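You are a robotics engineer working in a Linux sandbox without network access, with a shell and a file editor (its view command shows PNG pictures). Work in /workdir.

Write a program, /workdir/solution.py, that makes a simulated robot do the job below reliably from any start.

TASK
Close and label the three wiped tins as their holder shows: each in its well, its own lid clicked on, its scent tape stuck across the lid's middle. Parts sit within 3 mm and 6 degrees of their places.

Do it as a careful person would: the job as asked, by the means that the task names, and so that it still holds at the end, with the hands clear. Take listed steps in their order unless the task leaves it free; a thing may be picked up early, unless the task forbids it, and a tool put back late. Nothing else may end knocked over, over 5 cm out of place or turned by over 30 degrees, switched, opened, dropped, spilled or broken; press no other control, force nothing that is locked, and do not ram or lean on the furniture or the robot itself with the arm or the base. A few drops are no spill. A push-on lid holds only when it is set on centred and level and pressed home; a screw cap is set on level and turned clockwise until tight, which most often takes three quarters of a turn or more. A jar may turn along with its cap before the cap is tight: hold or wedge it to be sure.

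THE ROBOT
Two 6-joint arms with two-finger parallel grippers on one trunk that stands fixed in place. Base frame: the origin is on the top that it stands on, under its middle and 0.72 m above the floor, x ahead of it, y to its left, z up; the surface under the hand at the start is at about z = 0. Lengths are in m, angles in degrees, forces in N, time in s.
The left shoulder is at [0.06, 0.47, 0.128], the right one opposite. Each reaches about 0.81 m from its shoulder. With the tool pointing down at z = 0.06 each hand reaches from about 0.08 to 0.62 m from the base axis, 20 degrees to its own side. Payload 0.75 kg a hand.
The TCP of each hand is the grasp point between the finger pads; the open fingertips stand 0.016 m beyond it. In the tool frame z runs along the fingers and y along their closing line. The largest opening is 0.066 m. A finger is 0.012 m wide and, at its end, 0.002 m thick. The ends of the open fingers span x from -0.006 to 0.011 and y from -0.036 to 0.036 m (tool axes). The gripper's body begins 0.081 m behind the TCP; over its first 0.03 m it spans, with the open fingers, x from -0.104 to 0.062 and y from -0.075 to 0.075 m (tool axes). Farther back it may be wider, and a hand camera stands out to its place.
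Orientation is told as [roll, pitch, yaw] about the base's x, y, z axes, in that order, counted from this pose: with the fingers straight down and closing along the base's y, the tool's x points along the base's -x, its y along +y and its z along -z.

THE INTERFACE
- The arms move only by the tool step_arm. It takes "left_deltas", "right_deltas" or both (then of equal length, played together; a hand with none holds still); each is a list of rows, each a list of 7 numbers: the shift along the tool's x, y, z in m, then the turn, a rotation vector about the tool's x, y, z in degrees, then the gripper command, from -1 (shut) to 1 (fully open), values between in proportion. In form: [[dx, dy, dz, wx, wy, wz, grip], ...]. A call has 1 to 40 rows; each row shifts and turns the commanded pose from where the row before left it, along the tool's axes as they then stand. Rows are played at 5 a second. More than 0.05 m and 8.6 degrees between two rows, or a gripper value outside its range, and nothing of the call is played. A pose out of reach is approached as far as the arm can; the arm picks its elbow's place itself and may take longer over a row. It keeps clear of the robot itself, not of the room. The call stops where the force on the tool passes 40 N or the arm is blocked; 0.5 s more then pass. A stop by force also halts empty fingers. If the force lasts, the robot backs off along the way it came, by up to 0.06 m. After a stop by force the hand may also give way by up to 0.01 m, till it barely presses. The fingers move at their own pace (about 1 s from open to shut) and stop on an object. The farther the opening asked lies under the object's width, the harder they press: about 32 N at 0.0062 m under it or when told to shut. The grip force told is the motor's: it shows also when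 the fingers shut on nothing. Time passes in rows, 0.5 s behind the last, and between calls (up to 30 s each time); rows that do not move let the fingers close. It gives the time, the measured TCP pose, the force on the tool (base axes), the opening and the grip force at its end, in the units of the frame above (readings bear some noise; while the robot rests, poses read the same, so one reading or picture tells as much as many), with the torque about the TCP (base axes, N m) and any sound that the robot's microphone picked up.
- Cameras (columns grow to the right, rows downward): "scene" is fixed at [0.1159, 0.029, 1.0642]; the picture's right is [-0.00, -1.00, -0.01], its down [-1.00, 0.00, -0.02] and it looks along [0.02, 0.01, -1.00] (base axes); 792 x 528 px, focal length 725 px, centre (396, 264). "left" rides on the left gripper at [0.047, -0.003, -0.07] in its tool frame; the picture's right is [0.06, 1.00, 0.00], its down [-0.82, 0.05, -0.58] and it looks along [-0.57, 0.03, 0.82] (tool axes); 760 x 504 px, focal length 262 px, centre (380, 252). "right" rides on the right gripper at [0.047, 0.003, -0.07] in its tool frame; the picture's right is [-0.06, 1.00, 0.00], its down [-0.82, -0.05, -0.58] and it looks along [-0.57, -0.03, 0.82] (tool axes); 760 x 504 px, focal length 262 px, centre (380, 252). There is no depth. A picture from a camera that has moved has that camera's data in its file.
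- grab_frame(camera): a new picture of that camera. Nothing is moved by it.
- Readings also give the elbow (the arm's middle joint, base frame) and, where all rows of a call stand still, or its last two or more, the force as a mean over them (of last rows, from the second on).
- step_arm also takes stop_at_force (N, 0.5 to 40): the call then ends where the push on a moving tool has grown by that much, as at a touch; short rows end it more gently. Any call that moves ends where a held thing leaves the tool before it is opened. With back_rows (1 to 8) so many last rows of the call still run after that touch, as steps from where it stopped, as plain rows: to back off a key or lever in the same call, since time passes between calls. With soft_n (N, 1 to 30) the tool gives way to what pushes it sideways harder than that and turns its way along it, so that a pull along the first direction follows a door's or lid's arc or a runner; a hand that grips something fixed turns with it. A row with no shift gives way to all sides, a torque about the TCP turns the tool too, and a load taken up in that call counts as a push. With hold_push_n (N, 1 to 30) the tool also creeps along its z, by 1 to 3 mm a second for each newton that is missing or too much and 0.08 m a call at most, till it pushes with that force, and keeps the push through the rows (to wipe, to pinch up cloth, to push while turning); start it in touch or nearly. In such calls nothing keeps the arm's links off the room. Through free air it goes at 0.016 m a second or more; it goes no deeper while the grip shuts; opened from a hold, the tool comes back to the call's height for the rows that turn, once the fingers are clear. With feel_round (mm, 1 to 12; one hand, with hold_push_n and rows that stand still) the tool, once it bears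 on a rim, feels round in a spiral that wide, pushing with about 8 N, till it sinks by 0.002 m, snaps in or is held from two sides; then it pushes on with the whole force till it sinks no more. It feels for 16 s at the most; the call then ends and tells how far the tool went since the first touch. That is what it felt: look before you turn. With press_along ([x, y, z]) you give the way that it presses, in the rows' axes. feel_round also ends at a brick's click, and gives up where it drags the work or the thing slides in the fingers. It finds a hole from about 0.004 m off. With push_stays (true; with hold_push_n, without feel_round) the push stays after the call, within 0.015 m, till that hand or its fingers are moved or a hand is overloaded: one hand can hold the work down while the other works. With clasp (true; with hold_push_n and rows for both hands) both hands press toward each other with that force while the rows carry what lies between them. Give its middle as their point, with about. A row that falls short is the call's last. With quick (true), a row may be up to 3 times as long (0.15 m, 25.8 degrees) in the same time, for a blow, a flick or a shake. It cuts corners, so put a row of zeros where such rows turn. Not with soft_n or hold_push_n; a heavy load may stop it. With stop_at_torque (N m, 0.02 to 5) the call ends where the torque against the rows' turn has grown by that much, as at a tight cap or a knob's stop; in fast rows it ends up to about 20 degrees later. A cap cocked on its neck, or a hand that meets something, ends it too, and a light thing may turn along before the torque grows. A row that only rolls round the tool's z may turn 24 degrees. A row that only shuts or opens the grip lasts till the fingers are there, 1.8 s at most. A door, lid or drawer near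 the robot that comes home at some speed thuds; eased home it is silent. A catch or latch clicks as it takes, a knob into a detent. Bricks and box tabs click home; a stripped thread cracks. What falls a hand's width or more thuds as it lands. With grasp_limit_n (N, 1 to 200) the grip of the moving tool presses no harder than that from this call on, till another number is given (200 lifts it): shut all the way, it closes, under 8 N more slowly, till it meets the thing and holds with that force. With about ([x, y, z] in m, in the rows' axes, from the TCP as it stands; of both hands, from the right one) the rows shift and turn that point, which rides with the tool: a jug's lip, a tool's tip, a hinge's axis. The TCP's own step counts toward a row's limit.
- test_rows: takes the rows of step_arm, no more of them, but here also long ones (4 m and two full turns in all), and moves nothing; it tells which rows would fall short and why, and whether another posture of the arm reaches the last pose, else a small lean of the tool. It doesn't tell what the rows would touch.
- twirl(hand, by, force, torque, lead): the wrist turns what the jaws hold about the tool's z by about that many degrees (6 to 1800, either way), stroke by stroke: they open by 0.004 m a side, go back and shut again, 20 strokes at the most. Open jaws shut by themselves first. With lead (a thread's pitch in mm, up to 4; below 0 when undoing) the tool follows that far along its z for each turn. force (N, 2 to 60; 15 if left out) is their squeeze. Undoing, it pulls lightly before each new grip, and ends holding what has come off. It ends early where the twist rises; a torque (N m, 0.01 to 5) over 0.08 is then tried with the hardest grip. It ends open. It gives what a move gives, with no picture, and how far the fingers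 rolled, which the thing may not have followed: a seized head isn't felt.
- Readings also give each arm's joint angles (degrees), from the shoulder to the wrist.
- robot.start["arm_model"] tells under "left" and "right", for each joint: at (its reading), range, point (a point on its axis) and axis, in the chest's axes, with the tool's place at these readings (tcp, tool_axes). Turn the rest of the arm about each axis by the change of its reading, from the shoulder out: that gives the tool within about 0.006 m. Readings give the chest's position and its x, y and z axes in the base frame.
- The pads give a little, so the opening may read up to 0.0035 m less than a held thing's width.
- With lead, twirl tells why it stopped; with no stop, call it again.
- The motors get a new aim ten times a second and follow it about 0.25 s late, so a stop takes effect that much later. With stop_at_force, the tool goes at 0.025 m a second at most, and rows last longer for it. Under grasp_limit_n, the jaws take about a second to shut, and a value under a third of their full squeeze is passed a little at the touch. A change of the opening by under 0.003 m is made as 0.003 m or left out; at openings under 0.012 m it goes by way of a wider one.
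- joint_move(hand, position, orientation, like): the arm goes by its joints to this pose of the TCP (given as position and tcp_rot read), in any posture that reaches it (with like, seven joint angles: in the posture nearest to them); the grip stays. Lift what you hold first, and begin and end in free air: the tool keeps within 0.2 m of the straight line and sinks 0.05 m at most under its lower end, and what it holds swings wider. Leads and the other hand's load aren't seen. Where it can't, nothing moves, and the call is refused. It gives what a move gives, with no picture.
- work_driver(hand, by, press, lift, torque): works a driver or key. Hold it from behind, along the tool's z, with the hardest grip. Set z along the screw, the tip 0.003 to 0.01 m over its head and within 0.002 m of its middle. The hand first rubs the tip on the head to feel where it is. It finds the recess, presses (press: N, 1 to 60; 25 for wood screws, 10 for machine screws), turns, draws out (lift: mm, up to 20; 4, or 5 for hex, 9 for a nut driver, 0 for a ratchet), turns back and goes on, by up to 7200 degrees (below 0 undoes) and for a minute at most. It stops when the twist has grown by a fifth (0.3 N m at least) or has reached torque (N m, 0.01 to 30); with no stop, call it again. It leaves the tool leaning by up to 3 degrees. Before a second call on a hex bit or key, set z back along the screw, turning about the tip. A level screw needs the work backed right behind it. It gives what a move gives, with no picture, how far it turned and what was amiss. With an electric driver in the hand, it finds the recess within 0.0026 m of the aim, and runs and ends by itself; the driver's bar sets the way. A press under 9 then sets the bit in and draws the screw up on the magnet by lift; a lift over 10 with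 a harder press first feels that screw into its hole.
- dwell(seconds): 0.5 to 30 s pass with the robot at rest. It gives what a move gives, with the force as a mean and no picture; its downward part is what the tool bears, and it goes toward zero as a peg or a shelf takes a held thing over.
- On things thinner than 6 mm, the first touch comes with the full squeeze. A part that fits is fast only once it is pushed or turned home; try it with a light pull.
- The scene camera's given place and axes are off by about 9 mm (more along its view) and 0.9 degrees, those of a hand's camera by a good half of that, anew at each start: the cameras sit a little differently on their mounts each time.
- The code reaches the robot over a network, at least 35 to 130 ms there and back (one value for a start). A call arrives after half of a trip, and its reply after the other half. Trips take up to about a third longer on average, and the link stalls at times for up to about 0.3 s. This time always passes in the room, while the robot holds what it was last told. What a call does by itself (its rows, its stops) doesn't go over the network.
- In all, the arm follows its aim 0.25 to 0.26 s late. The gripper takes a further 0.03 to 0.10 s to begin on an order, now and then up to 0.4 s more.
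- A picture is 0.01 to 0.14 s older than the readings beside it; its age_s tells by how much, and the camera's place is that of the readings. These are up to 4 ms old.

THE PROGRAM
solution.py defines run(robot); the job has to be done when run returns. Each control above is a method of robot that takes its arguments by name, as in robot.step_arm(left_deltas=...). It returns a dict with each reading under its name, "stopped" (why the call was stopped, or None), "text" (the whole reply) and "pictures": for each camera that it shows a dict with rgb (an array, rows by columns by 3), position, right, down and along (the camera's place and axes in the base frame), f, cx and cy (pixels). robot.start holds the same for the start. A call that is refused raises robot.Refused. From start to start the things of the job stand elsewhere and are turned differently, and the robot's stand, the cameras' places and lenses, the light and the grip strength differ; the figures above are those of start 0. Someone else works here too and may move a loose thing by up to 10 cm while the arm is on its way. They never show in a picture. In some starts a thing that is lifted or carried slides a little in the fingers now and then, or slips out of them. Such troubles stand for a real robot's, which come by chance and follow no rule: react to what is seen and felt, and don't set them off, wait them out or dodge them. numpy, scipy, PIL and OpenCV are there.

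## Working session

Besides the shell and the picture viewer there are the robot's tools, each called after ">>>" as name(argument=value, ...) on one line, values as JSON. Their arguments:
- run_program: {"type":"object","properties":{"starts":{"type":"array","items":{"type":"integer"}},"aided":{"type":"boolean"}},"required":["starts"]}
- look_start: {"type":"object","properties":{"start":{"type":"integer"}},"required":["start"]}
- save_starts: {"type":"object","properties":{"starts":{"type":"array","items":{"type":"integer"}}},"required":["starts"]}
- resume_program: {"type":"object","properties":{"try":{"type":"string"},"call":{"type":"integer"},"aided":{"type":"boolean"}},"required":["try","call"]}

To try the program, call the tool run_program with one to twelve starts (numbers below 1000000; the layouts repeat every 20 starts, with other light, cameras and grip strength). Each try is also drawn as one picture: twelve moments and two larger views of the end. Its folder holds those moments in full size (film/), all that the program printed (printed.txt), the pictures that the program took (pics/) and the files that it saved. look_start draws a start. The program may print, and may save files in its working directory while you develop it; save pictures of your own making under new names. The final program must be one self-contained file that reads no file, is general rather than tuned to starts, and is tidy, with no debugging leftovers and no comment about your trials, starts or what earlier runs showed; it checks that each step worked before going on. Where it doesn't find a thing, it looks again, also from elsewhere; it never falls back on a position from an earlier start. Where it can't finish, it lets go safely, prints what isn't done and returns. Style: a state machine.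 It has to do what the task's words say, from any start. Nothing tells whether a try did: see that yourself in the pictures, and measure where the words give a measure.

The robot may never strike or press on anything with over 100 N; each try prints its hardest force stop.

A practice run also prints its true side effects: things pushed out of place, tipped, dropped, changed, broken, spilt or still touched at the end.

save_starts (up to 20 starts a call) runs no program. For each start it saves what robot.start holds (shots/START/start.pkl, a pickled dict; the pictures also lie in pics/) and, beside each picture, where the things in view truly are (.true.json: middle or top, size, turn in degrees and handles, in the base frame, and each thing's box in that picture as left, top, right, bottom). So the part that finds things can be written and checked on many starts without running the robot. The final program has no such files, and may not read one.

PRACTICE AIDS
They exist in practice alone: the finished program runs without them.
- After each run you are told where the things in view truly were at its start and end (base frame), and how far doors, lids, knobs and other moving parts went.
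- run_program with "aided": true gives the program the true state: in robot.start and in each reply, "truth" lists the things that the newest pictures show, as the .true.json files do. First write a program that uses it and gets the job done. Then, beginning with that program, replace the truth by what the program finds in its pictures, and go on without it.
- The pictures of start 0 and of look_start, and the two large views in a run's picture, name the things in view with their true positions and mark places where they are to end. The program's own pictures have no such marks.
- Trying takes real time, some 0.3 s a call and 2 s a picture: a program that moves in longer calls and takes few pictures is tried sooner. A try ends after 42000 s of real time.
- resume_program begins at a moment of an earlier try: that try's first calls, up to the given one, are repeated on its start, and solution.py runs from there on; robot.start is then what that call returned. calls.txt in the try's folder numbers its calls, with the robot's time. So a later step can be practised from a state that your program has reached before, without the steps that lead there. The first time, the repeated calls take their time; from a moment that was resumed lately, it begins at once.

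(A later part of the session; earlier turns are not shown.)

```bash
cd /workdir && sed -n 1,235p src/p5*.py
```

```text
# ---------------------------------------------------------------- the job

TRIES = 5
STEPS = ("tin", "lid", "tape")
WATCH = 0.03, 0.055      # where the left fingertips are while a tape is laid: along it from the lid's middle, and over the lid
UNDONE = {"tin": "isn't in its well", "lid": "isn't closed", "tape": "isn't labelled"}


def tape_axes(azimuth, tilt, swing):
    """Tool axes with one finger over the other, pointing down by tilt along the azimuth, and swung in the pads' plane."""
    return about("z", azimuth) @ about("y", tilt - 90) @ about("z", 90) @ DOWNWARD @ about("y", swing)


def pin_axes(azimuth, tilt):
    """Tool axes of the left hand where it faces the right one, leaning the farther away the steeper that is."""
    return about("z", azimuth) @ about("y", max(tilt - 12, 32)) @ about("z", -90) @ DOWNWARD


class Job:
    """The state machine: each state does one step, checks it, and returns the next state."""

    def __init__(self, robot):
        self.robot, self.belief = robot, Belief()
        self.left, self.right = Arm(robot, "left", self.belief), Arm(robot, "right", self.belief)
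        self.left.other, self.right.other = self.right, self.left
        self.scene = Scene(robot, self.belief, self.left, self.right)
        self.done, self.failures = set(), collections.Counter()
        self.name = self.held = self.source = self.swing = self.azimuth = self.tilt = None

    def run(self):
        after_trouble = {self.seat: self.put_back, self.cap: self.put_back, self.peel: self.back_off, self.lay: self.stand_by,
                         self.lower: self.pin, self.pin: self.release, self.release: self.rub, self.rub: self.inspect,
                         self.stand_by: self.stand_by, self.give_back: self.back_off, self.finish: self.report}
        state = self.survey
        while state:
            try:
                state = state()
            except (Trouble, self.robot.Refused) as trouble:
                print(f"{state.__name__}: {trouble}")
                self.failures[self.name] += 1
                state = after_trouble.get(state, self.withdraw) if self.failures[self.name] < 2 * TRIES else self.report

    # helpers

    def grasp_angles(self, tips):
        """The left hand's yaw and pitch that keep it off the robot's body, and farthest from the other tins and lids."""
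        arm = self.left
        others = [(self.belief.pose(name).p, PARTS[name[0]].radius) for name in itertools.product(PARTS, range(3))]
        others = [(top, radius) for top, radius in others if top[2] > tips[2] - 0.003 and norm((top - tips)[:2]) > 0.03]

        def cost(angles):
            gaps, (yaw, pitch) = [0.012], angles
            for top, radius in others:
                depth = max(top[2] - tips[2], 0)
                offset = abs((top - tips) @ about("z", yaw))[:2] - (0.006 + 0.35 * depth, 0.035 + 0.52 * depth)
                gaps.append(norm(np.maximum(offset, 0)) - radius)
            return 0.00004 * abs(yaw + 15) + 0.0008 * pitch - min(gaps)

        with_margin = arm.facing(tips)((-0.006, 0, -0.002))
        for angles in sorted(itertools.product(range(-105, 61, 15), (0, 10, 20)), key=cost):
            if arm.reaches(hand_at(np.r_[tips[:2], TRAVEL], downward(*angles)), hand_at(with_margin, downward(*angles))):
                return angles
        raise Trouble(f"the {self.name[0]} is out of reach")

    def left_view(self):
        """A view of the left camera; a tin or lid in that hand is measured, and masked."""
        arm, kind = self.left, self.name[0]
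        view = HandView(arm)
        if self.held and kind in PARTS:
            held = self.scene.see_held(view, kind, self.held)
            if held is None or arm.width < 2 * PARTS[kind].radius - 0.0045:
                raise Trouble(f"the {kind} has slipped")
            self.held = held
            view.hide(cylinder(arm.pose @ held, PARTS[kind]))
        return view

    def sight_well(self, hand, sighted):
        """Bring the left hand to this pose in the well's frame and sight the well; follow the holder if it was moved."""
        arm = self.left
        for _ in range(3):
            well = self.scene.well(self.name[1], HOLDER_TOP).p
            stands = {lean: arm.facing(well) @ Pose(R=about("y", -lean)) @ hand for lean in range(0, 25, 4)}
            arm.travel(stands[min(stands, key=lambda lean: arm.awkwardness([stands[lean]]) + 0.02 * lean)])
            if sighted(self.left_view()) and norm(self.scene.well(self.name[1], HOLDER_TOP).p - well) < 0.01:
                return True
            arm.park()
            self.scene.find_holder()
            arm.travel(hand_at(self.belief.pose("holder").p + (0.02, 0, 0.15), DOWNWARD))
            self.scene.see_holder(self.left_view(), 0.12)
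        return False

    def again(self, state, why):
        """Repeat a state after a miss that did no harm."""
        self.failures[self.name] += 1
        if self.failures[self.name] >= TRIES:
            raise Trouble(why)
        return state

    def let_go(self):
        self.left.move(self.left.pose)
        self.left.grip(OPEN)
        self.held = None

    # states

    def survey(self):
        for out in (0.42, 0.55, 0.3):
            self.right.park(out)
            self.left.park(out)
            if self.scene.find_holder():
                break
        else:
            raise Trouble("the holder isn't to be found")
        self.scene.calibrate(self.right)
        self.right.park()
        self.scene.calibrate(self.left)
        self.scene.read_legend()
        self.left.rise(0.15)
        self.scene.find_tins_and_lids()
        return self.choose

    def choose(self):
        """Take the next step that is due: all tins, then all lids, then all tapes."""
        for before, step in zip((None,) + STEPS, STEPS):
            for number in range(3):
                self.name = step, number
                if self.name not in self.done and self.failures[self.name] < TRIES and (not before or (before, number) in self.done):
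                    return self.peel if step == "tape" else self.fetch
        return self.finish

    def fetch(self):
        """Take a tin or lid from where it stands."""
        arm, name, part = self.left, self.name, PARTS[self.name[0]]

        def over(height):
            return hand_at(self.belief.pose(name).p + UP * height, downward(yaw, pitch))

        for _ in range(3):
            top = self.belief.pose(name).p
            arm.rise(TRAVEL)
            arm.opening = OPEN
            arm.travel(arm.facing(np.r_[top[:2], TRAVEL]) @ hand_at((0, 0, 0), DOWNWARD))
            yaw, pitch = self.grasp_angles(top - UP * part.grip_depth)
            arm.travel(over(TRAVEL - top[2]), over(0.035))
            if self.scene.see_round(HandView(arm), name, 0.015):
                arm.settle(over(0.008), 0.001)
                if self.scene.see_round(HandView(arm), name, 0.005):
                    break
            arm.rise(TRAVEL)
            self.scene.find_again(name)
        else:
            raise Trouble(f"the {name[0]} isn't where it was just seen")
        arm.settle(over(0.006), 0.001)
        arm.move(over(-part.grip_depth), pace=0.008)
        arm.settle(over(-part.grip_depth), 0.0008)
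        held = arm.pose.inverse() @ flat(*self.belief.pose(name).p, yaw)
        held.p[1] = 0
        arm.grip(2 * part.radius - 0.006)
        if arm.width < 2 * part.radius - 0.0045:
            raise Trouble(f"the fingers found no {name[0]}")
        self.held, self.source = held, arm.pose
        if name[0] == "tin":
            self.scene.filled.discard(name[1])
        arm.rise(CARRY + part.height - part.grip_depth)
        return self.seat if name[0] == "tin" else self.cap

    def seat(self):
        """Lower the held tin into its well."""
        arm, number = self.left, self.name[1]
        if not self.sight_well(Pose((0.045, 0, 0.094)) @ self.held.inverse(), lambda view: self.scene.see_holder(view, 0.02)):
            raise Trouble("the well isn't to be seen")
        seated = arm.facing(self.scene.well(number, TIN_TOP).p)

        def tin(height):
            return seated @ Pose(UP * height) @ self.held.inverse()

        arm.move(tin(CARRY - WELL_FLOOR), tin(0.022))
        arm.settle(tin(0.016))
        arm.move(tin(-0.003), pace=0.004)
        if (arm.pose @ self.held).p[2] > TIN_TOP + 0.004:
            arm.rise(CARRY + 0.017)
            return self.again(self.seat, "the tin doesn't go into its well")
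        self.let_go()
        self.scene.filled.add(number)
        arm.rise(0.075)
        fit = self.scene.see_in_well(HandView(arm), self.name, TIN_TOP)
        if not fit or norm(fit.pose.p - seated.p) > 0.005:
            raise Trouble("the tin doesn't sit in its well")
        self.done.add(self.name)
        return self.choose

    def cap(self):
        """Hook the tilted lid over the tin's near rim, push it against the neck, and let it down level."""
        arm, tin = self.left, ("tin", self.name[1])
        if not self.sight_well(Pose((0.045, 0, 0.082)) @ self.held.inverse(), lambda view: self.scene.see_in_well(view, tin, TIN_TOP)):
            self.done.discard(tin)
            raise Trouble("the tin isn't in its well")
        rim, arm.snapped = arm.facing(self.belief.pose(tin).p), False

        def lid(push, depth, tilt):
            near_edge = rim @ Pose((push - NECK_RADIUS, 0, -depth), about("y", -tilt))
            return near_edge @ Pose((NECK_RADIUS, 0, PARTS["lid"].height)) @ self.held.inverse()

        arm.move(lid(-0.006, -0.014, 17), lid(-0.006, -0.003, 17), pace=0.015)
        arm.settle(lid(-0.006, -0.002, 17), 0.0007)
        arm.move(lid(-0.005, 0.005, 17), pace=0.003)
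        arm.move(lid(0.0015, 0.005, 17), pace=0.002)
        arm.move(lid(0.0015, 0.005, 0), pace=0.008)
        arm.move(lid(0.0003, 0.005, 0), pace=0.002)
        arm.move(Pose(np.r_[arm.pose.p[:2], lid(0, 0.01, 0).p[2]], arm.pose.R), pace=0.002)
        if (arm.pose @ self.held).p[2] > LID_TOP + 0.009:
            arm.rise(CARRY + 0.003)
            return self.again(self.cap, "the lid doesn't go over the tin's rim")
        self.let_go()
        arm.rise(0.075)
        return self.press

    def push_on(self, spot, force):
        """Push on a spot of the lid with shut fingers, harder step by step, until it snaps or the fingers slide."""
        arm = self.left

        def finger(height):
            return arm.facing(np.r_[spot[:2], LID_TOP]) @ hand_at(UP * height, DOWNWARD)

        arm.move(finger(0.016), pace=0.01)
        arm.settle(finger(0.012), 0.001)
        for depth in np.arange(0, 0.03, 0.003):
            q = arm.path([finger(-depth)], 0.05)[-1]
            if not arm.play([q + arm.lead(q, np.sign(q - arm.q) * [0, 1, 0, 0, 0, 0])] * 2) or arm.snapped:
                break
            if arm.reply["left_contact_force"][2] > force or norm((arm.pose(TIP) - spot)[:2]) > 0.007:
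                break
        if arm.anchored:
            arm.move(arm.pose, pace=0.01)
        arm.rise(LID_TOP + 0.018)
```

```bash
cd /workdir && sed -n 235,480p src/p5*.py
```

```text
        arm.rise(LID_TOP + 0.018)

    def press(self):
        """Press the lid home in its middle; if it has jammed askew, nudge one side after the other."""
        arm, view = self.left, HandView(self.left)
        self.scene.see_holder(view, 0.02)
        if not self.scene.see_in_well(view, self.name, LID_TOP + 0.002, 0.002):
            raise Trouble("the lid doesn't sit on its tin")
        lid = arm.facing(self.belief.pose(self.name).p)
        arm.grip(0)
        for side in (None, (-0.02, 0, 0), (0.012, 0, 0), (-0.002, 0.016, 0), (-0.002, -0.016, 0)):
            if side and not arm.snapped:
                self.push_on(lid(side), 20)
            if not arm.snapped:
                self.push_on(lid((-0.002, 0, 0)), 34)
        arm.rise(0.075)
        arm.grip(OPEN)
        if not arm.snapped:
            raise Trouble("the lid didn't snap")
        if not self.scene.see_in_well(HandView(arm), self.name, LID_TOP):
            raise Trouble("the lid isn't on its tin")
        self.done.add(self.name)
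        return self.choose

    def peel(self):
        """Pinch a tape's free end and peel it off the block."""
        arm, name = self.right, self.name
        self.left.park()
        arm.rise(CLEAR)
        arm.opening = OPEN
        if name not in self.belief.index or self.failures[name]:
            arm.park()
            self.scene.find_tapes(sorted(self.scene.on_block | {name[1]}))

        def grasp(tilt, swing, back=0.0, up=0.0):
            tape = self.belief.pose(name)
            back += 0.005 * np.sin(np.radians(swing))      # a swung finger leads with a corner, which must stay off the crease
            tips = tape((0.008 - TAPE_LENGTH / 2, 0, up - 0.001)) - back * tape_axes(tape.yaw, tilt, 0)[:, 2]
            return hand_at(tips, tape_axes(tape.yaw, tilt, swing))

        def goals(tilt, swing):
            return [grasp(70, swing, 0.04, 0.03), grasp(tilt + 15, swing, 0.045, 0.01), grasp(tilt, swing, 0.025),
                    grasp(tilt, swing), grasp(tilt, swing, up=CLEAR - BLOCK_TOP)]

        ways = itertools.product((35, 45, 55), (0, 15, 30))
        tilt, self.swing = arm.easiest(ways, goals, lambda tilt, swing: 0.04 * tilt + 0.03 * swing)
        arm.opening = 0.03
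        arm.travel(*goals(tilt, self.swing)[:2])
        if not self.scene.see_tape(HandView(arm), name, (8, 5, 3, 2)):
            raise Trouble("the tape isn't where it was")
        arm.move(grasp(tilt, self.swing, 0.025))
        if not self.scene.see_tape(HandView(arm), name, (4, 3, 2)):
            raise Trouble("the tape isn't where it was")
        arm.opening = 0.024
        arm.settle(grasp(tilt, self.swing, 0.02), 0.001)
        arm.move(grasp(tilt, self.swing), pace=0.005)
        arm.settle(grasp(tilt, self.swing))
        arm.grip(0)
        self.source, pinched = arm.pose, 0.008 * np.cos(np.radians(tilt)) - 0.005 * np.sin(np.radians(self.swing))
        self.held = Pose(TIP, about("y", -self.swing) @ tape_axes(0, 0, 0).T @ about("y", 5)) @ Pose((TAPE_LENGTH / 2 - pinched, 0, 0))
        arm.move(arm.pose.shifted(UP * (CLEAR - BLOCK_TOP)), pace=0.006)
        if HandView(arm).fit(TAPE_EDGES, self.belief.pose(name), spread(0.004, 0.001, 0.5, 4), (8, 5, 3, 2)).quality > 0.7:
            self.held = None
            raise Trouble("the tape stayed on the block")
        self.scene.on_block.discard(name[1])
        return self.lay

    def lid_views(self):
        """Views of the lid from where the left hand faces the right one."""
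        for offset, height in (WATCH, (0.01, 0.04), (0, 0.07)):
            self.left.travel(self.over_tape(offset, height))
            yield HandView(self.left)

    def lay(self):
        """Hold the tape over the lid, and see by the left camera how it sits in the fingers."""
        left, right, name, lid = self.left, self.right, self.name, ("lid", self.name[1])

        def hover(way, height, back=0.0):
            frame = flat(*self.belief.pose(lid).p, way[0])
            far_end = frame @ Pose((TAPE_LENGTH / 2 - 0.001 - back, 0, height), about("y", way[1] + 5))
            return far_end @ Pose((-TAPE_LENGTH / 2, 0, 0)) @ self.held.inverse()

        def goals(*way):
            return [hover(way, 0.045, 0.06), hover(way, 0.014, -0.005), hover(way, -0.024, 0.01), hover(way, -0.024, 0.036)]

        def cost(azimuth, tilt):
            pins = [hand_at(self.belief.pose(lid)(UP * height), pin_axes(azimuth, tilt)) for height in (0.06, 0)]
            return left.awkwardness(pins) + 0.02 * abs(azimuth + self.swing - 40) + 0.08 * abs(tilt - 45)

        way = self.azimuth, self.tilt = right.easiest(itertools.product(range(-15, 91, 15), (40, 45, 52)), goals, cost)
        right.travel(hover(way, 0.045, 0.06))
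        self.belief.loosen(lid, (0.002, 0.002, 0, 0))
        if not any(self.scene.see_round(view, lid, 0.008) for view in self.lid_views()):
            raise Trouble("the lid isn't where it was")
        if norm(left.pose.p - self.over_tape(*WATCH).p) > 0.012:
            left.travel(self.over_tape(*WATCH))
        right.travel(hover(way, 0.02, 0.01), hover(way, 0.013))
        for attempt in range(4):
            view = HandView(left)
            tape = self.scene.track_tape(view, name, right.pose @ self.held, np.r_[0.001, 0.001, 0.0015, np.radians([2, 3, 2])])
            if tape:
                self.held = right.pose.inverse() @ tape
            elif self.failures[name] < 2:
                raise Trouble("the tape isn't made out in the fingers")
            miss = right.pose.twist_to(hover(way, 0.01))
            if attempt and norm(miss[:2]) < 0.0015 and norm(miss[3:]) < 0.06:
                break
            right.settle(hover(way, 0.01), 0.0015)
        return self.lower

    def lower(self):
        """Let the tape down with its far end on the lid, and steer that end by the left camera until it sticks."""
        right, middle = self.right, self.belief.pose(("lid", self.name[1])).p
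        crease = Pose((-TAPE_LENGTH / 6, 0, 0))
        for height in (0.021, 0.017, 0.014, 0.011, 0.008, 0.005, -0.001):
            tape = right.pose @ self.held @ crease
            profile = bent_tape(tape.tilt, tape.p[2] - middle[2])
            laid = flat(*tape.p[:2], middle[2], tape.yaw) @ Pose((-profile[1, 0], 0, 0))
            if 0 < height < 0.02:
                fit = HandView(self.left).fit(bent_tape_edges(profile), laid, spread(0.002, 0.0003, 0.3, 3), (6, 4, 3, 2))
                if fit.quality > 0.5:
                    tape, laid = fit.pose @ laid.inverse() @ tape, fit.pose
                    self.held = right.pose.inverse() @ tape @ crease.inverse()
            goal = flat(*middle, laid.yaw)((bent_tape(tape.tilt, height)[1, 0], 0, height))
            right.move(right.pose.shifted(goal - tape.p), pace=0.003, learn=height > 0)
        return self.pin

    def over_tape(self, offset, height):
        """The left hand's pose with its fingertips over the laid tape, that far along it from the lid's middle."""
        tips = flat(*self.belief.pose(("lid", self.name[1])).p, self.azimuth)((offset, 0, height))
        return hand_at(tips, pin_axes(self.azimuth, self.tilt))

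    def pin(self):
        """Hold the tape down with the left fingers, since it sticks to the right ones too."""
        self.left.grip(0)
        self.left.move(self.over_tape(0.006, 0.012), pace=0.01)
        self.left.move(self.over_tape(0.006, 0.008))
        self.left.move(self.over_tape(0.006, -0.004), pace=0.003)
        return self.release

    def release(self):
        """Open the right fingers and draw them off the tape, level with the lid."""
        right, along = self.right, about("z", self.azimuth)[:, 0]
        self.held, right.opening = None, 0.013
        opened = right.pose @ Pose((0, 0.006 * np.sign(right.pose.R[2, 1]), 0))
        right.move(opened, pace=0.002)
        right.move(opened.shifted(-along * 0.025), pace=0.002)
        right.move(right.pose.shifted(UP * 0.05 - along * 0.02))
        return self.rub

    def rub(self):
        """Press the tape down all along."""
        left, finger = self.left, self.over_tape
        left.move(finger(0.006, 0.01), pace=0.006)
        for offset in (-0.004, -0.012, -0.02, 0.013, 0.02):
            left.move(finger(offset, 0.008), pace=0.01)
            left.move(finger(offset, -0.003), finger(offset, 0.008), pace=0.004)
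        return self.inspect

    def inspect(self):
        """See that the tape lies across the lid's middle."""
        left, lid = self.left, Pose(self.belief.pose(("lid", self.name[1])).p)
        left.rise(LID_TOP + 0.015)
        left.opening = OPEN
        for view in self.lid_views():
            middle = fit_ring(view, PARTS["lid"].ring, lid).pose.p
            tape = self.scene.track_tape(view, self.name, flat(*middle, self.azimuth), spread(0.001, 0.0005, 0.5, 2))
            if tape and norm((tape.p - middle)[:2]) < 0.003:
                self.done.add(self.name)
                return self.choose
        self.failures[self.name] = TRIES      # a tape that is stuck down can't be taken up again
        raise Trouble("the tape doesn't lie across the lid's middle")

    def put_back(self):
        """Set a tin or lid down where it was taken; if it has fallen, note where that was."""
        left, part = self.left, PARTS[self.name[0]]
        if self.held and left.width > 2 * part.radius - 0.0045:
            left.rise(CARRY + part.height - part.grip_depth)
            left.travel(Pose((*self.source.p[:2], left.pose.p[2]), self.source.R), self.source.shifted(UP * 0.02))
            left.settle(self.source.shifted(UP * 0.015), 0.001)
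            left.move(self.source, pace=0.005)
            self.let_go()
        elif self.held:
            self.belief.put(self.name, Pose((*left.pose.p[:2], part.height)), 0.03, 0.02)
        return self.withdraw

    def back_off(self):
        """Draw the right fingers back from the block, so that they don't lift a tape with them."""
        if self.held:
            return self.stand_by
        self.right.grip(0.024)
        if self.right.pose(TIP)[2] < BLOCK_TOP + 0.02:
            self.right.move(self.right.pose @ Pose((0, 0, -0.03)), pace=0.005)
        return self.withdraw

    def stand_by(self):
        """Take the held tape aside, and sight its lid anew from above."""
        lid = "lid", self.name[1]
        self.left.park()
        self.right.park()
        if self.failures[self.name] >= TRIES:
            return self.give_back
        if not self.sight_well(hand_at((0, 0, 0.08), DOWNWARD), lambda view: self.scene.see_in_well(view, lid, LID_TOP)):
            raise Trouble("the lid isn't to be found")
        self.left.park()
        return self.lay

    def give_back(self):
        """Stick the held tape back on the block. It may cling to a finger, so no other tape is taken."""
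        self.held = None
        self.failures.update({("tape", number): TRIES for number in range(3) if number != self.name[1]})
        self.right.travel(self.source.shifted(UP * (CLEAR - BLOCK_TOP)))
        self.right.move(self.source, pace=0.006)
        return self.back_off

    def withdraw(self):
        """Open the left hand, and get both hands clear."""
        self.held = None
        self.left.grip(OPEN)
        self.left.rise(TRAVEL)
        self.right.rise(CLEAR)
        if self.name is None:
            return self.survey if self.failures[None] < 3 else self.finish
        return self.choose

    def finish(self):
        self.right.park()
        self.left.park()
        return self.report

    def report(self):
        for number in range(3):
            for step in STEPS:
                if (step, number) not in self.done:
                    print(f"Not done: the tin for well {number + 1} {UNDONE[step]}.")
        return None


def run(robot):
    Job(robot).run()
```

```bash
cd /workdir && cat dev/dbg.py dev/build.sh dev/R.py dev/k5.py dev/ed.py dev/V.py dev/S.py dev/x1.py; ls runs/037_start18 | head -80
```

```text
# ---- debugging wrapper (dev only)
import pickle, sys
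np.set_printoptions(precision=1,suppress=True,linewidth=200)
U=np.array([1e3,1e3,1e3,57.3,57.3,57.3])
class D: n=0; truth=None; log=None; job=None; seen={}; calls=0; t=0
def log(*a): print(f'[{D.calls} {D.t:.0f}s]',*a,file=D.log,flush=True)
def _things(name):
    T=D.truth or []; T=T['things'] if isinstance(T,dict) else T
    return [t for t in T if t['name']==name]
LABEL={'tin':'wiped tin','lid':'push lid','tape':'scent tape','holder':'tin holder'}
def near(kind,p):
    T=_things(LABEL[kind])
    if not T: return ''
    t=min(T,key=lambda t:norm((np.array(t['centre'])-p)[:2])); return f"T{np.array(t['centre'])*1e3} z{t['foot_top_z']} tilt{t['tilt']} yaw{t['yaw']}"
class Spy:
    def __init__(s,r): s.r=r; s.start=r.start; s.Refused=r.Refused
    def __getattr__(s,k):
        def f(**kw):
            r=getattr(s.r,k)(**kw); D.calls+=1; D.t=r.get('t',D.t)
            if k=='grab_frame': D.truth=r.get('truth')
            ex=[l for l in r['text'].split('\n') if 'heard' in l]
            if r.get('stopped') or ex: log('!!',k,r.get('stopped'),ex)
            return r
        return f
def wrap(cls,name,show):
    f=getattr(cls,name)
    def g(s,*a,**k):
        r=f(s,*a,**k); show(s,r,*a,**k); return r
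    g.__name__=name; setattr(cls,name,g)
def dumpview(v,r,arm):
    fr=sys._getframe(2); names=[]
    while fr:
        if type(fr.f_locals.get('self')).__name__ in ('Job','Scene') and fr.f_code.co_name not in ('run','look_down','g'): names.append(fr.f_code.co_name)
        fr=fr.f_back
    tag='_'.join(names[::-1][:2]); J=D.job
    pic=dict(v.picture); pic['rgb']=cv2.imencode('.png',np.ascontiguousarray(pic['rgb']))[1]
    pickle.dump(dict(pic=pic,cam=vars(v.camera),tool=vars(arm.pose),width=arm.width,truth=D.truth,q=arm.q,side=arm.side,mount=arm.mount and vars(arm.mount),name=J.name,held=J.held and vars(J.held),other=vars(J.right.pose),belief={k:J.belief[k] for k in J.belief.index}),open(f'{D.n:03d}_{tag}.pkl','wb')); log('view',D.n,tag); D.n+=1
wrap(HandView,'__init__',dumpview)
_fit=View.fit
def fit(s,*a,**k):
    D.last=_fit(s,*a,**k); D.fits=getattr(D,'fits',[])[-3:]+[D.last]; fr=sys._getframe(1)
    if fr.f_code.co_name=='lower':
        L=fr.f_locals; R=about('z',D.job.azimuth); log('  bent h %.1f'%((L['tape'].p-L['middle'])[2]*1e3),'guess',(a[1].p-L['middle'])@R*1e3,'seen',(D.last.pose.p-L['middle'])@R*1e3,'yaw %.1f q %.2f'%(D.last.pose.yaw-D.job.azimuth,D.last.quality))
    return D.last
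View.fit=fit
wrap(Belief,'update',lambda s,r,v,name,seen,info: log('  upd',name,r,'surprise %.1f'%s.surprise,s[name][:3]*1e3,near(name if name=='holder' else name[0],s[name][:3])))
wrap(Scene,'see_holder',lambda s,r,*a,**k: log('  holder',r,'q %.2f'%D.last.quality,D.last.visible))
wrap(Scene,'see_round',lambda s,r,v,name,*a: log('  round',name,bool(r),'q %.2f %.2f'%(D.fits[-2].quality,D.last.quality),D.last.visible,(r or D.last).pose.p*1e3,'tilt %.1f'%D.last.pose.tilt,near(name[0],D.last.pose.p)))
wrap(Scene,'see_tape',lambda s,r,v,name,reach: log('  tape',name,bool(r),'q %.2f'%D.last.quality,[round(search_plan(v,l,D.last.pose@LOOK_MIDDLE,.002,[0],.0005)[0][0],2) for l in s.tape_looks.values()]))
wrap(Scene,'see_held',lambda s,r,v,kind,held: log('  held',r and held.twist_to(r)*U,'q %.2f'%max(f.quality for f in D.fits),r and ((v.arm.pose@r).p*1e3),near(kind,v.arm.pose.p)))
wrap(Scene,'track_tape',lambda s,r,v,name,guess,sigma: log('  track',r and np.r_[guess.inverse()(r.p)*1e3,rotvec(guess.R.T@r.R)*57.3],'q %.2f'%D.last.quality,r and (r.p*1e3,round(r.tilt),round(r.yaw)),near('tape',guess.p),'lid',s.belief['lid',name[1]][:3]*1e3,near('lid',guess.p)))
wrap(Scene,'rounds_in',lambda s,r,views,kind,*a: log('  rounds',kind,*[f'\n      {x:.2f} {p.p*1e3} {np.round(c*10)}' for x,p,c in r]))
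wrap(Scene,'read_legend',lambda s,r: log('  dots',[np.round(s.colours['dot',i]*10) for i in range(3)]))
wrap(Scene,'calibrate',lambda s,r,arm: log('  cal',arm.side,np.degrees(s.belief[arm.side][:6]),s.belief[arm.side][6:9]*1e3))
wrap(Arm,'easiest',lambda s,r,w,g,c: log('  plan',r,'awk %.1f'%s.awkwardness(g(*r))))
wrap(Arm,'reaches',lambda s,r,*g: r or log('  unreach',s.side))
wrap(Arm,'grip',lambda s,r,o: log('  grip',s.side,o,s.width,s.reply[s.side+'_gripper_force'],s.pose(TIP)*1e3))
_play=Arm.play
def play(s,aims):
    r=_play(s,aims); fr=sys._getframe(1)
    if fr.f_code.co_name=='push_on': log('  press %.3f'%fr.f_locals['depth'],s.reply['left_contact_force'],s.pose(TIP)*1e3)
    return r
Arm.play=play
wrap(Job,'grasp_angles',lambda s,r,t: log('  angles',r))
wrap(Job,'again',lambda s,r,st,why: log('AGAIN',why))
D.moves=[]
_move0=Arm.move
def move0(s,*goals,**k):
    q0=s.q; r=_move0(s,*goals,**k); fr=sys._getframe(1)
    D.moves.append((D.calls,s.side,fr.f_code.co_name,fr.f_lineno,q0,s.joints_for(goals[-1],s.q),s.q,s.aim,s.pose.twist_to(goals[-1]))); return r
Arm.move=move0
def state(name):
    f=getattr(Job,name)
    def g(s):
        if name!='choose': log('==',name,s.name); pickle.dump(snapshot(s),open(f'state_{D.calls:04d}_{name}.pkl','wb'))
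        try: return f(s)
        except Trouble as e: log('TROUBLE',name,e); raise
    g.__name__=name; setattr(Job,name,g)
def peek(name):
    f=getattr(Job,name)
    def g(s):
        r=f(s); HandView(s.left); p=s.belief['lid',s.name[1]][:3]; log('  peek',name,near('tape',p),near('lid',p),near('tin',p)); return r
    g.__name__=name; setattr(Job,name,g)
peek('lower'); peek('release')
def snapshot(J):
    P=lambda d,skip: {k:(('pose',vars(v)) if isinstance(v,Pose) else v) for k,v in d.items() if k not in skip and not callable(v) or isinstance(v,Pose)}
    return dict(job=P(vars(J),('robot','belief','left','right','scene')),belief=vars(J.belief),scene=P(vars(J.scene),('robot','belief','left','right')),left=P(vars(J.left),('robot','belief','chain','reply','other')),right=P(vars(J.right),('robot','belief','chain','reply','other')),model=J.robot.start['arm_model'],n=D.n,calls=D.calls)
for _n in STATES if 'STATES' in globals() else ('survey','choose','fetch','seat','cap','press','peel','lay','lower','pin','release','rub','inspect','put_back','back_off','stand_by','give_back','withdraw','finish'): state(_n)
def run(robot):
    D.log=open('log.txt','w'); R=globals().get('RESUME')
    if R: d=pickle.load(open(R,'rb')); robot.start['arm_model']=d['model']
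    D.job=J=Job(Spy(robot))
    if R:
        for o,k in ((J,'job'),(J.belief,'belief'),(J.scene,'scene'),(J.left,'left'),(J.right,'right')): vars(o).update({a:(Pose(**b[1]) if isinstance(b,tuple) and b and b[0]=='pose' else b) for a,b in d[k].items()})
        D.n,D.calls=d['n'],d['calls']; J.survey=getattr(J,R.split('/')[-1][11:-4])
    J.run(); pickle.dump(D.moves,open('moves.pkl','wb')); log('end',sorted(J.done),dict(J.failures))
#!/bin/sh
# build.sh [experiment files...]
cd /workdir
python3 - "$@" <<'PY'
import glob,sys
open('solution.py','w').write('\n\n'.join(open(f).read() for f in sorted(glob.glob('src/p*.py'))+sys.argv[1:]))
PY
python3 -m py_compile solution.py
# summary of runs: python3 dev/R.py 026 [more]
import glob,sys,re,pickle,numpy as np
for run in sys.argv[1:]:
  for d in sorted(glob.glob(f'/workdir/runs/{run}_*'),key=lambda d:int(d.split('start')[1])):
    L=open(d+'/log.txt').read().split('\n'); print('##',d.split('/')[-1],L[-2][:14],'done',L[-2].count("('")-L[-2].split('] {')[-1].count("('"),L[-2].split('] {')[-1][:-1])
    st=''
    for i,l in enumerate(L):
        if '== ' in l: st=l.split('== ')[1]
        if re.search('TROUBLE|AGAIN',l) or ('!!' in l and 'snap' not in l): print('   ',st,'|',l[:200])
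        if 'track' in l and st.startswith(('rub','inspect')): print('    tape',l.split('track')[1][:42],re.findall(r'T\[[^\]]*\]',l))
# kinematic dry run of the tape steps on all layouts
from S import *
import S, json
from multiprocessing import Pool
def spheres(arm,q):
    tcp,_,P=arm.chain.forward(q); w=arm.opening/2
    L=[((.003,s*w,.012),.006) for s in(-1,1)]+[((0,s*(w+.008),-.02),.014) for s in(-1,1)]+[((-.005,s*(w+.012),-.055),.022) for s in(-1,1)]
    L+=[((x,y,-.1),.025) for x in(-.079,-.04,0,.037) for y in(-.05,0,.05)]+[((.055,0,-.08),.025),((0,0,-.15),.04),((-.05,0,-.14),.03)]
    return np.vstack([tcp([l[0] for l in L]),P[4],*[P[3]+s*(P[4]-P[3]) for s in(0,.33,.66)]]),np.r_[[l[1] for l in L],.045,.04,.035,.035]
def gap(J):
    (a,ra),(b,rb)=spheres(J.left,J.left.q),spheres(J.right,J.right.q)
    G=np.linalg.norm(a[:,None]-b[None],axis=2)-ra[:,None]-rb[None]; G[:2,:2]=1; return G.min()
def dry(arg):
    n,seed,recover=arg; rng=np.random.default_rng(seed)
    st=load(f'/workdir/shots/{n}/start.pkl'); T=sum((things(json.load(open(f)),k) for f in glob.glob(f'/workdir/shots/{n}/pics/*true.json') for k in('tin holder','scent tape')),[])
    class R: start=st; Refused=KeyError
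    J=Job(R); rec={}; cur=['']
    def play(s,aims):
        for q in aims:
            q0=s.q
            for f in(.5,1):
                s.q=q0+(q-q0)*f; k=cur[0]; r=rec.setdefault(k,[1,0]); r[0]=min(r[0],gap(J)); r[1]=max(r[1],s.strain(s.q))
        return True
    Arm.play=play; Arm.reaches=lambda s,*g:True; Arm.lead=lambda s,q,w:0*q; Arm.anchor=lambda s:None; Arm.grip=lambda s,o:setattr(s,'opening',o)
    class HV:
        def __init__(s,a): s.arm=a
        def fit(s,e,p,*a): return Fit(p,None,0,1)
    S.HandView=HV; S.fit_ring=lambda v,r,g:Fit(g,None,0,1); J.left_view=lambda:None
    J.scene.see_tape=J.scene.see_in_well=lambda *a:True; J.scene.see_round=lambda v,*a:(not recover) or v.arm.pose(TIP)[2]>.117; J.scene.track_tape=lambda v,n,g,s:g
    h=[t for t in T if t['name']=='tin holder'][0]; tapes={}
    for t in T:
        if t['name']=='scent tape': tapes[round(t['centre'][1],2)]=t
    if len(tapes)<3: return f'{n} only {len(tapes)} tapes'
    off=np.r_[rng.normal(0,.006,2),0]*(seed>0)
    for a in(J.left,J.right): J.belief.set(a.side,np.r_[rng.normal(0,1,6)*np.radians([.5,.3,.3,2,2,2])*(seed>0),np.zeros(9)],Belief.ARM_SIGMA)
    J.belief.put('holder',flat(*h['centre'][:2],HOLDER_TOP,h['yaw']).shifted(off),.001,.001)
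    tp=sorted(tapes.values(),key=lambda t:t['centre'][1]); tp=[tp[0],tp[2],tp[1]]; out=[]
    J.left.park(); J.right.park(); rec.clear()
    for k in range(3):
        J.belief.put(('tape',k),flat(*tp[k]['centre'][:2],BLOCK_TOP,tp[k]['yaw']).shifted(off),.001,.001); J.belief.put(('lid',k),J.scene.well(k,LID_TOP),.001,.001)
    for k in range(3):
        J.name=('tape',k); s=J.peel; rec.clear(); msg=''; once=recover
        try:
            while s!=J.choose:
                cur[0]=s.__name__; last=s; s=s()
                if last==J.peel: pt=np.degrees(np.arcsin(-(J.source.R@about('y',-J.swing))[2,2]))
                if s==J.lower and once: s,once=J.stand_by,False
            if k==2: cur[0]='finish'; J.finish()
        except Trouble as e: msg=f' TROUBLE {cur[0]} {e}'
        g=min(rec,key=lambda k:rec[k][0]); w=max(rec,key=lambda k:rec[k][1])
        out.append(f'{pt:.0f}/{J.swing}>{J.azimuth}/{J.tilt} g{rec[g][0]*1e3:.0f}{g[:3]} s{rec[w][1]:.1f}{w[:3]}{msg}')
    return f'{n:2d} '+' | '.join(out)
if __name__=='__main__':
    with Pool(2) as p:
        for r in p.map(dry,[(n,int(sys.argv[1]) and int(sys.argv[1])*100+n,int(sys.argv[2])) for n in range(20)]): print(r)
class F:
    def __init__(s,p): s.p='/workdir/'+p; s.s=open(s.p).read()
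    def rep(s,a,b):
        assert s.s.count(a)==1,(s.s.count(a),a)
        s.s=s.s.replace(a,b); open(s.p,'w').write(s.s)
    def between(s,a,b,new):
        i=s.s.index(a); j=s.s.index(b,i+1) if b else len(s.s); s.s=s.s[:i]+new+s.s[j:]; open(s.p,'w').write(s.s)
from S import *
def lv(f):
    d=load(f); p=dict(d['pic'])
    if p['rgb'].ndim<3: p['rgb']=cv2.imdecode(p['rgb'],1)
    v=View(p); v.camera=Pose(**d['cam']); v.tool=Pose(**d['tool']); v.d=d
    if d.get('mount'):
        for side in (-1,1): v.hide(v.tool(finger_body(side,d['width'])),4)
    return v
def vf(run,n): return glob.glob(f'/workdir/runs/{run}*/{int(n):03d}_*.pkl')[0]
if __name__=='__main__':
    # V.py run cols scale x0 y0 x1 y1 n...
    a=sys.argv; b=list(map(int,a[4:8])); s=float(a[3])
    mont([cv2.resize(lv(vf(*(n.split(':') if ':' in n else (a[1],n)))).rgb[b[1]:b[3],b[0]:b[2],::-1],None,fx=s,fy=s,interpolation=cv2.INTER_CUBIC if s>1 else cv2.INTER_AREA) for n in a[8:]],'/workdir/tmp/v.png',int(a[2]))
# loads the src parts as one module
import glob, pickle, sys, os
sys.path.insert(0,'/workdir/dev')
_parts=sorted(glob.glob('/workdir/src/p*.py'))
exec(compile('\n\n'.join(open(f).read() for f in _parts),'/workdir/tmp/all.py','exec'))
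open('/workdir/tmp/all.py','w').write('\n\n'.join(open(f).read() for f in _parts))
from mont import mont
from crop import crop
np.set_printoptions(precision=2,suppress=True,linewidth=170)
def load(f): return pickle.load(open(f,'rb'))
def things(T,name): 
    T=T['things'] if isinstance(T,dict) else T
    return [t for t in T if t['name']==name]
def rpy2R(r): return Rotation.from_euler('xyz',r,degrees=True).as_matrix()@DOWNWARD
def draw(view,P,s=1,col=(0,255,0),im=None):
    if im is None: im=cv2.resize(view.rgb[...,::-1],None,fx=s,fy=s,interpolation=cv2.INTER_CUBIC)
    for u in view.project(P):
        if abs(u).max()<3000: cv2.circle(im,tuple(int(v) for v in np.round((u+.5)*s-.5)),1 if s>2.5 else 0,col,-1)
    return im
RESUME='/workdir/runs/035_start10/state_0380_lay.pkl'
def lay(self):
    left=self.left
    _, self.azimuth, self.tilt = self.laying_plan(self.swing)
    for az in (60,90,75,45,30,0):
      for tilt in (52,45):
        self.azimuth,self.tilt=az,tilt
        rows=left.rows_to([q+left.lead(q,0) for q in left.path([self.over_tape(.03,.055)],.1)])
        log(az,tilt,self.robot.test_rows(left_deltas=rows)['text'][:400])
    self.azimuth,self.tilt=60,52
    left.move(self.over_tape(.03,.055)); log(left.reply['text'])
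    cv2.imwrite('scene.png',self.scene.overhead().rgb[...,::-1]); HandView(left); HandView(self.right)
    return None
Job.lay=lay
000_survey_calibrate.pkl
001_survey_calibrate.pkl
002_survey_calibrate.pkl
003_survey_calibrate.pkl
004_survey_calibrate.pkl
005_survey_calibrate.pkl
006_survey_read_legend.pkl
007_survey_read_legend.pkl
008_survey_read_legend.pkl
009_survey_find_tins_and_lids.pkl
010_survey_find_tins_and_lids.pkl
011_survey_find_tins_and_lids.pkl
012_survey_find_tins_and_lids.pkl
013_survey_find_tins_and_lids.pkl
014_survey_find_tins_and_lids.pkl
015_survey_find_tins_and_lids.pkl
016_survey_find_tins_and_lids.pkl
017_survey_find_tins_and_lids.pkl
018_fetch.pkl
019_fetch.pkl
020_seat_sight_well.pkl
021_seat.pkl
022_fetch.pkl
023_fetch.pkl
024_seat_sight_well.pkl
025_seat.pkl
026_fetch.pkl
027_fetch.pkl
028_seat_sight_well.pkl
029_seat.pkl
030_fetch.pkl
031_fetch.pkl
032_cap_sight_well.pkl
033_press.pkl
034_press.pkl
035_fetch.pkl
036_fetch.pkl
037_cap_sight_well.pkl
038_press.pkl
039_press.pkl
040_fetch.pkl
041_fetch.pkl
042_cap_sight_well.pkl
043_press.pkl
044_press.pkl
045_peel_find_tapes.pkl
046_peel.pkl
047_peel.pkl
048_peel.pkl
049_lay_<genexpr>.pkl
050_lay.pkl
051_lay.pkl
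052_lower.pkl
053_lower.pkl
054_lower.pkl
055_lower.pkl
056_lower.pkl
057_.pkl
058_.pkl
059_inspect_lid_views.pkl
060_peel.pkl
061_peel.pkl
062_peel.pkl
063_lay_<genexpr>.pkl
064_lay.pkl
065_lay.pkl
066_lower.pkl
067_lower.pkl
068_lower.pkl
069_lower.pkl
070_lower.pkl
071_.pkl
072_.pkl
073_inspect_lid_views.pkl
074_peel.pkl
075_peel.pkl
076_peel.pkl
077_lay_<genexpr>.pkl
078_lay.pkl
079_lay.pkl
```

View /workdir/start0/pics/000_scene.png

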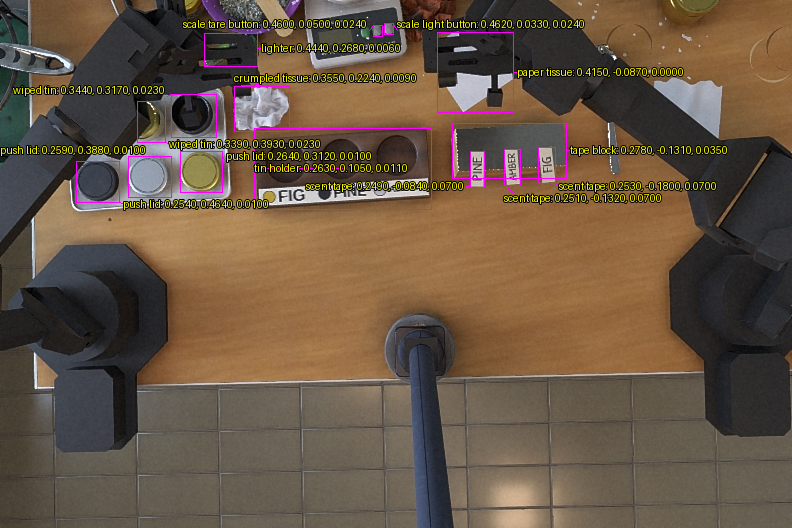

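```bash
cd /workdir; awk '/== peel \(.tape., 2/,0' runs/037_start10/log.txt | cut -c1-230; cat dev/m22.py
```

```text
[420 526s] == peel ('tape', 2)
[425 533s]   plan (55, 0) awk 0.2
[427 537s] view 89 peel
[427 537s]   upd ('tape', 2) True surprise 0.5 [ 242.3 -134.3   70.3] T[ 251. -130.   70.] z[0.07, 0.071] tilt0 yaw-12.0
[427 537s]   tape ('tape', 2) True q 0.91 [0.27, 0.41, 0.95]
[429 538s] view 90 peel
[429 538s]   upd ('tape', 2) True surprise 0.5 [ 242.3 -134.3   70.4] T[ 251. -130.   70.] z[0.07, 0.071] tilt0 yaw-12.0
[429 538s]   tape ('tape', 2) True q 0.92 [0.28, 0.41, 0.96]
[434 545s]   grip right 0 0.0 31.6 [ 229.7 -131.3   76.4]
[436 548s] view 91 peel
[436 548s] == lay ('tape', 2)
[437 548s]   plan (90, 45) awk 5.1
[440 556s] view 92 lay_<genexpr>
[440 556s]   upd ('lid', 2) True surprise 0.4 [167.9  65.   50. ] T[175.  68.  44.] z[0.038, 0.05] tilt0 yaw-158.0
[440 556s]   round ('lid', 2) True q 0.72 0.77 90 [168.2  64.8  50.1] tilt 2.3 T[175.  68.  44.] z[0.038, 0.05] tilt0 yaw-158.0
[442 558s] view 93 lay
[442 558s]   track [-1.9 -1.9  1.  -1.7  0.3  0.2] q 0.78 (array([171.1,  72.2,  83.4]), 50, 90) T[178.  75.  84.] z[0.066, 0.102] tilt50 yaw90.0 lid [167.9  65.   50. ] T[175.  68.  44.] z[0.038, 0.05] tilt0 yaw-158.0
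[444 559s] view 94 lay
[444 559s]   track [-0.5  0.2  0.8 -1.   0.2 -0.1] q 0.93 (array([168. ,  73. ,  78.9]), 50, 89) T[175.  75.  79.] z[0.06, 0.097] tilt50 yaw89.0 lid [167.9  65.   50. ] T[175.  68.  44.] z[0.038, 0.05] tilt0 yaw-158.0
[444 559s] == lower ('tape', 2)
[446 561s] view 95 lower
[446 561s]   bent h 20.5 guess [0.3 0.7 0. ] seen [0.5 0.4 0.1] yaw 0.7 q 0.71
[448 562s] view 96 lower
[448 562s]   bent h 17.1 guess [-0.1 -1.1  0. ] seen [ 0.4 -1.   0.1] yaw -0.0 q 0.69
[450 564s] view 97 lower
[450 564s]   bent h 14.2 guess [-0.  -0.1  0. ] seen [ 0.4 -0.6  0. ] yaw 1.1 q 0.77
[452 565s] view 98 lower
[452 565s]   bent h 10.2 guess [-0.9 -0.9  0. ] seen [ 0.5 -1.   0. ] yaw 0.2 q 0.80
[454 566s] view 99 lower
[454 566s]   bent h 8.2 guess [-0.   1.6  0. ] seen [0.5 1.8 0. ] yaw -0.5 q 0.80
[457 569s] view 100 
[457 569s]   peek lower T[176.  68.  56.] z[0.05, 0.063] tilt7 yaw92.0 T[176.  68.  44.] z[0.038, 0.051] tilt1 yaw-156.0 T[176.  68.  29.] z[0.01, 0.049] tilt1 yaw-154.0
[457 569s] == pin ('tape', 2)
[458 571s]   grip left 0 0.0 24.7 [166.8  94.  103.3]
[461 576s] == release ('tape', 2)
[465 582s] view 101 
[465 582s]   peek release T[175.  65.  50.] z[0.05, 0.05] tilt0 yaw94.0 T[176.  67.  44.] z[0.038, 0.05] tilt0 yaw-155.0 T[176.  67.  29.] z[0.01, 0.048] tilt0 yaw-153.0
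[465 582s] == rub ('tape', 2)
[476 599s] == inspect ('tape', 2)
[479 602s] view 102 inspect_lid_views
[479 602s]   track [-3.   0.6  0.1 -0.1 -0.   5.4] q 0.90 (array([167.3,  61.7,  50.3]), 0, 95) T[174.  65.  50.] z[0.05, 0.05] tilt0 yaw96.0 lid [167.9  65.   50. ] T[175.  68.  44.] z[0.038, 0.05] tilt0 yaw-153.0
[481 603s] view 103 inspect_lid_views
[481 603s]   track [-3.   0.6  0.   0.  -0.   5.4] q 0.93 (array([167. ,  62.2,  51.2]), 0, 95) T[174.  65.  50.] z[0.05, 0.05] tilt0 yaw96.0 lid [167.9  65.   50. ] T[175.  68.  44.] z[0.038, 0.05] tilt0 yaw-153.0
[483 604s] view 104 inspect_lid_views
[483 604s]   track [-2.8  0.6  0.1 -0.  -0.   5.4] q 0.92 (array([166.9,  61.8,  49.9]), 0, 95) T[174.  65.  50.] z[0.05, 0.05] tilt0 yaw96.0 lid [167.9  65.   50. ] T[175.  68.  44.] z[0.038, 0.05] tilt0 yaw-153.0
[483 604s] == finish ('tape', 2)
[487 618s] end [('lid', 0), ('lid', 1), ('lid', 2), ('tape', 0), ('tape', 1), ('tape', 2), ('tin', 0), ('tin', 1), ('tin', 2)] {}
from S import *
import re
np.set_printoptions(precision=1,suppress=True)
for d in sorted(sum((glob.glob(f'/workdir/runs/{r}_*') for r in sys.argv[1:]),[])):
    M=load(d+'/moves.pkl'); L=open(d+'/log.txt').read()
    for f in sorted(glob.glob(d+'/state_*_pin.pkl')):
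        s=load(f); J=s['job']; c=s['calls']; m=[m for m in M if m[0]<=c and m[2]=='lower'][-1]
        pk=re.findall(r'\[(\d+) \d+s\]   peek (\w+) T\[([^\]]*)\] z\[([^\]]*)\] tilt(\d+) yaw\S+ T\[([^\]]*)\] z\S+ \S+ tilt(\d+)',L); pk=[p for p in pk if int(p[0])>=c-1][:2]
        R=about('z',J['azimuth']); o=[(np.array(p[2].split(),float)-np.array(p[5].split(),float))@R for p in pk]
        tr=re.findall(r'\[(\d+) \d+s\]   track \[([^\]]*)\]',L); tr=[t for t in tr if int(t[0])>c][0][1].split()[:2]
        print(d[-11:],J['name'][1],'sw',J['swing'],'az',J['azimuth'],J['tilt'],'miss z %.1f'%(m[8][2]*1e3),'low',o[0][:2],pk[0][3],'lidtilt',pk[0][6],'rel',o[1][:2],pk[1][3],'end',tr)
```

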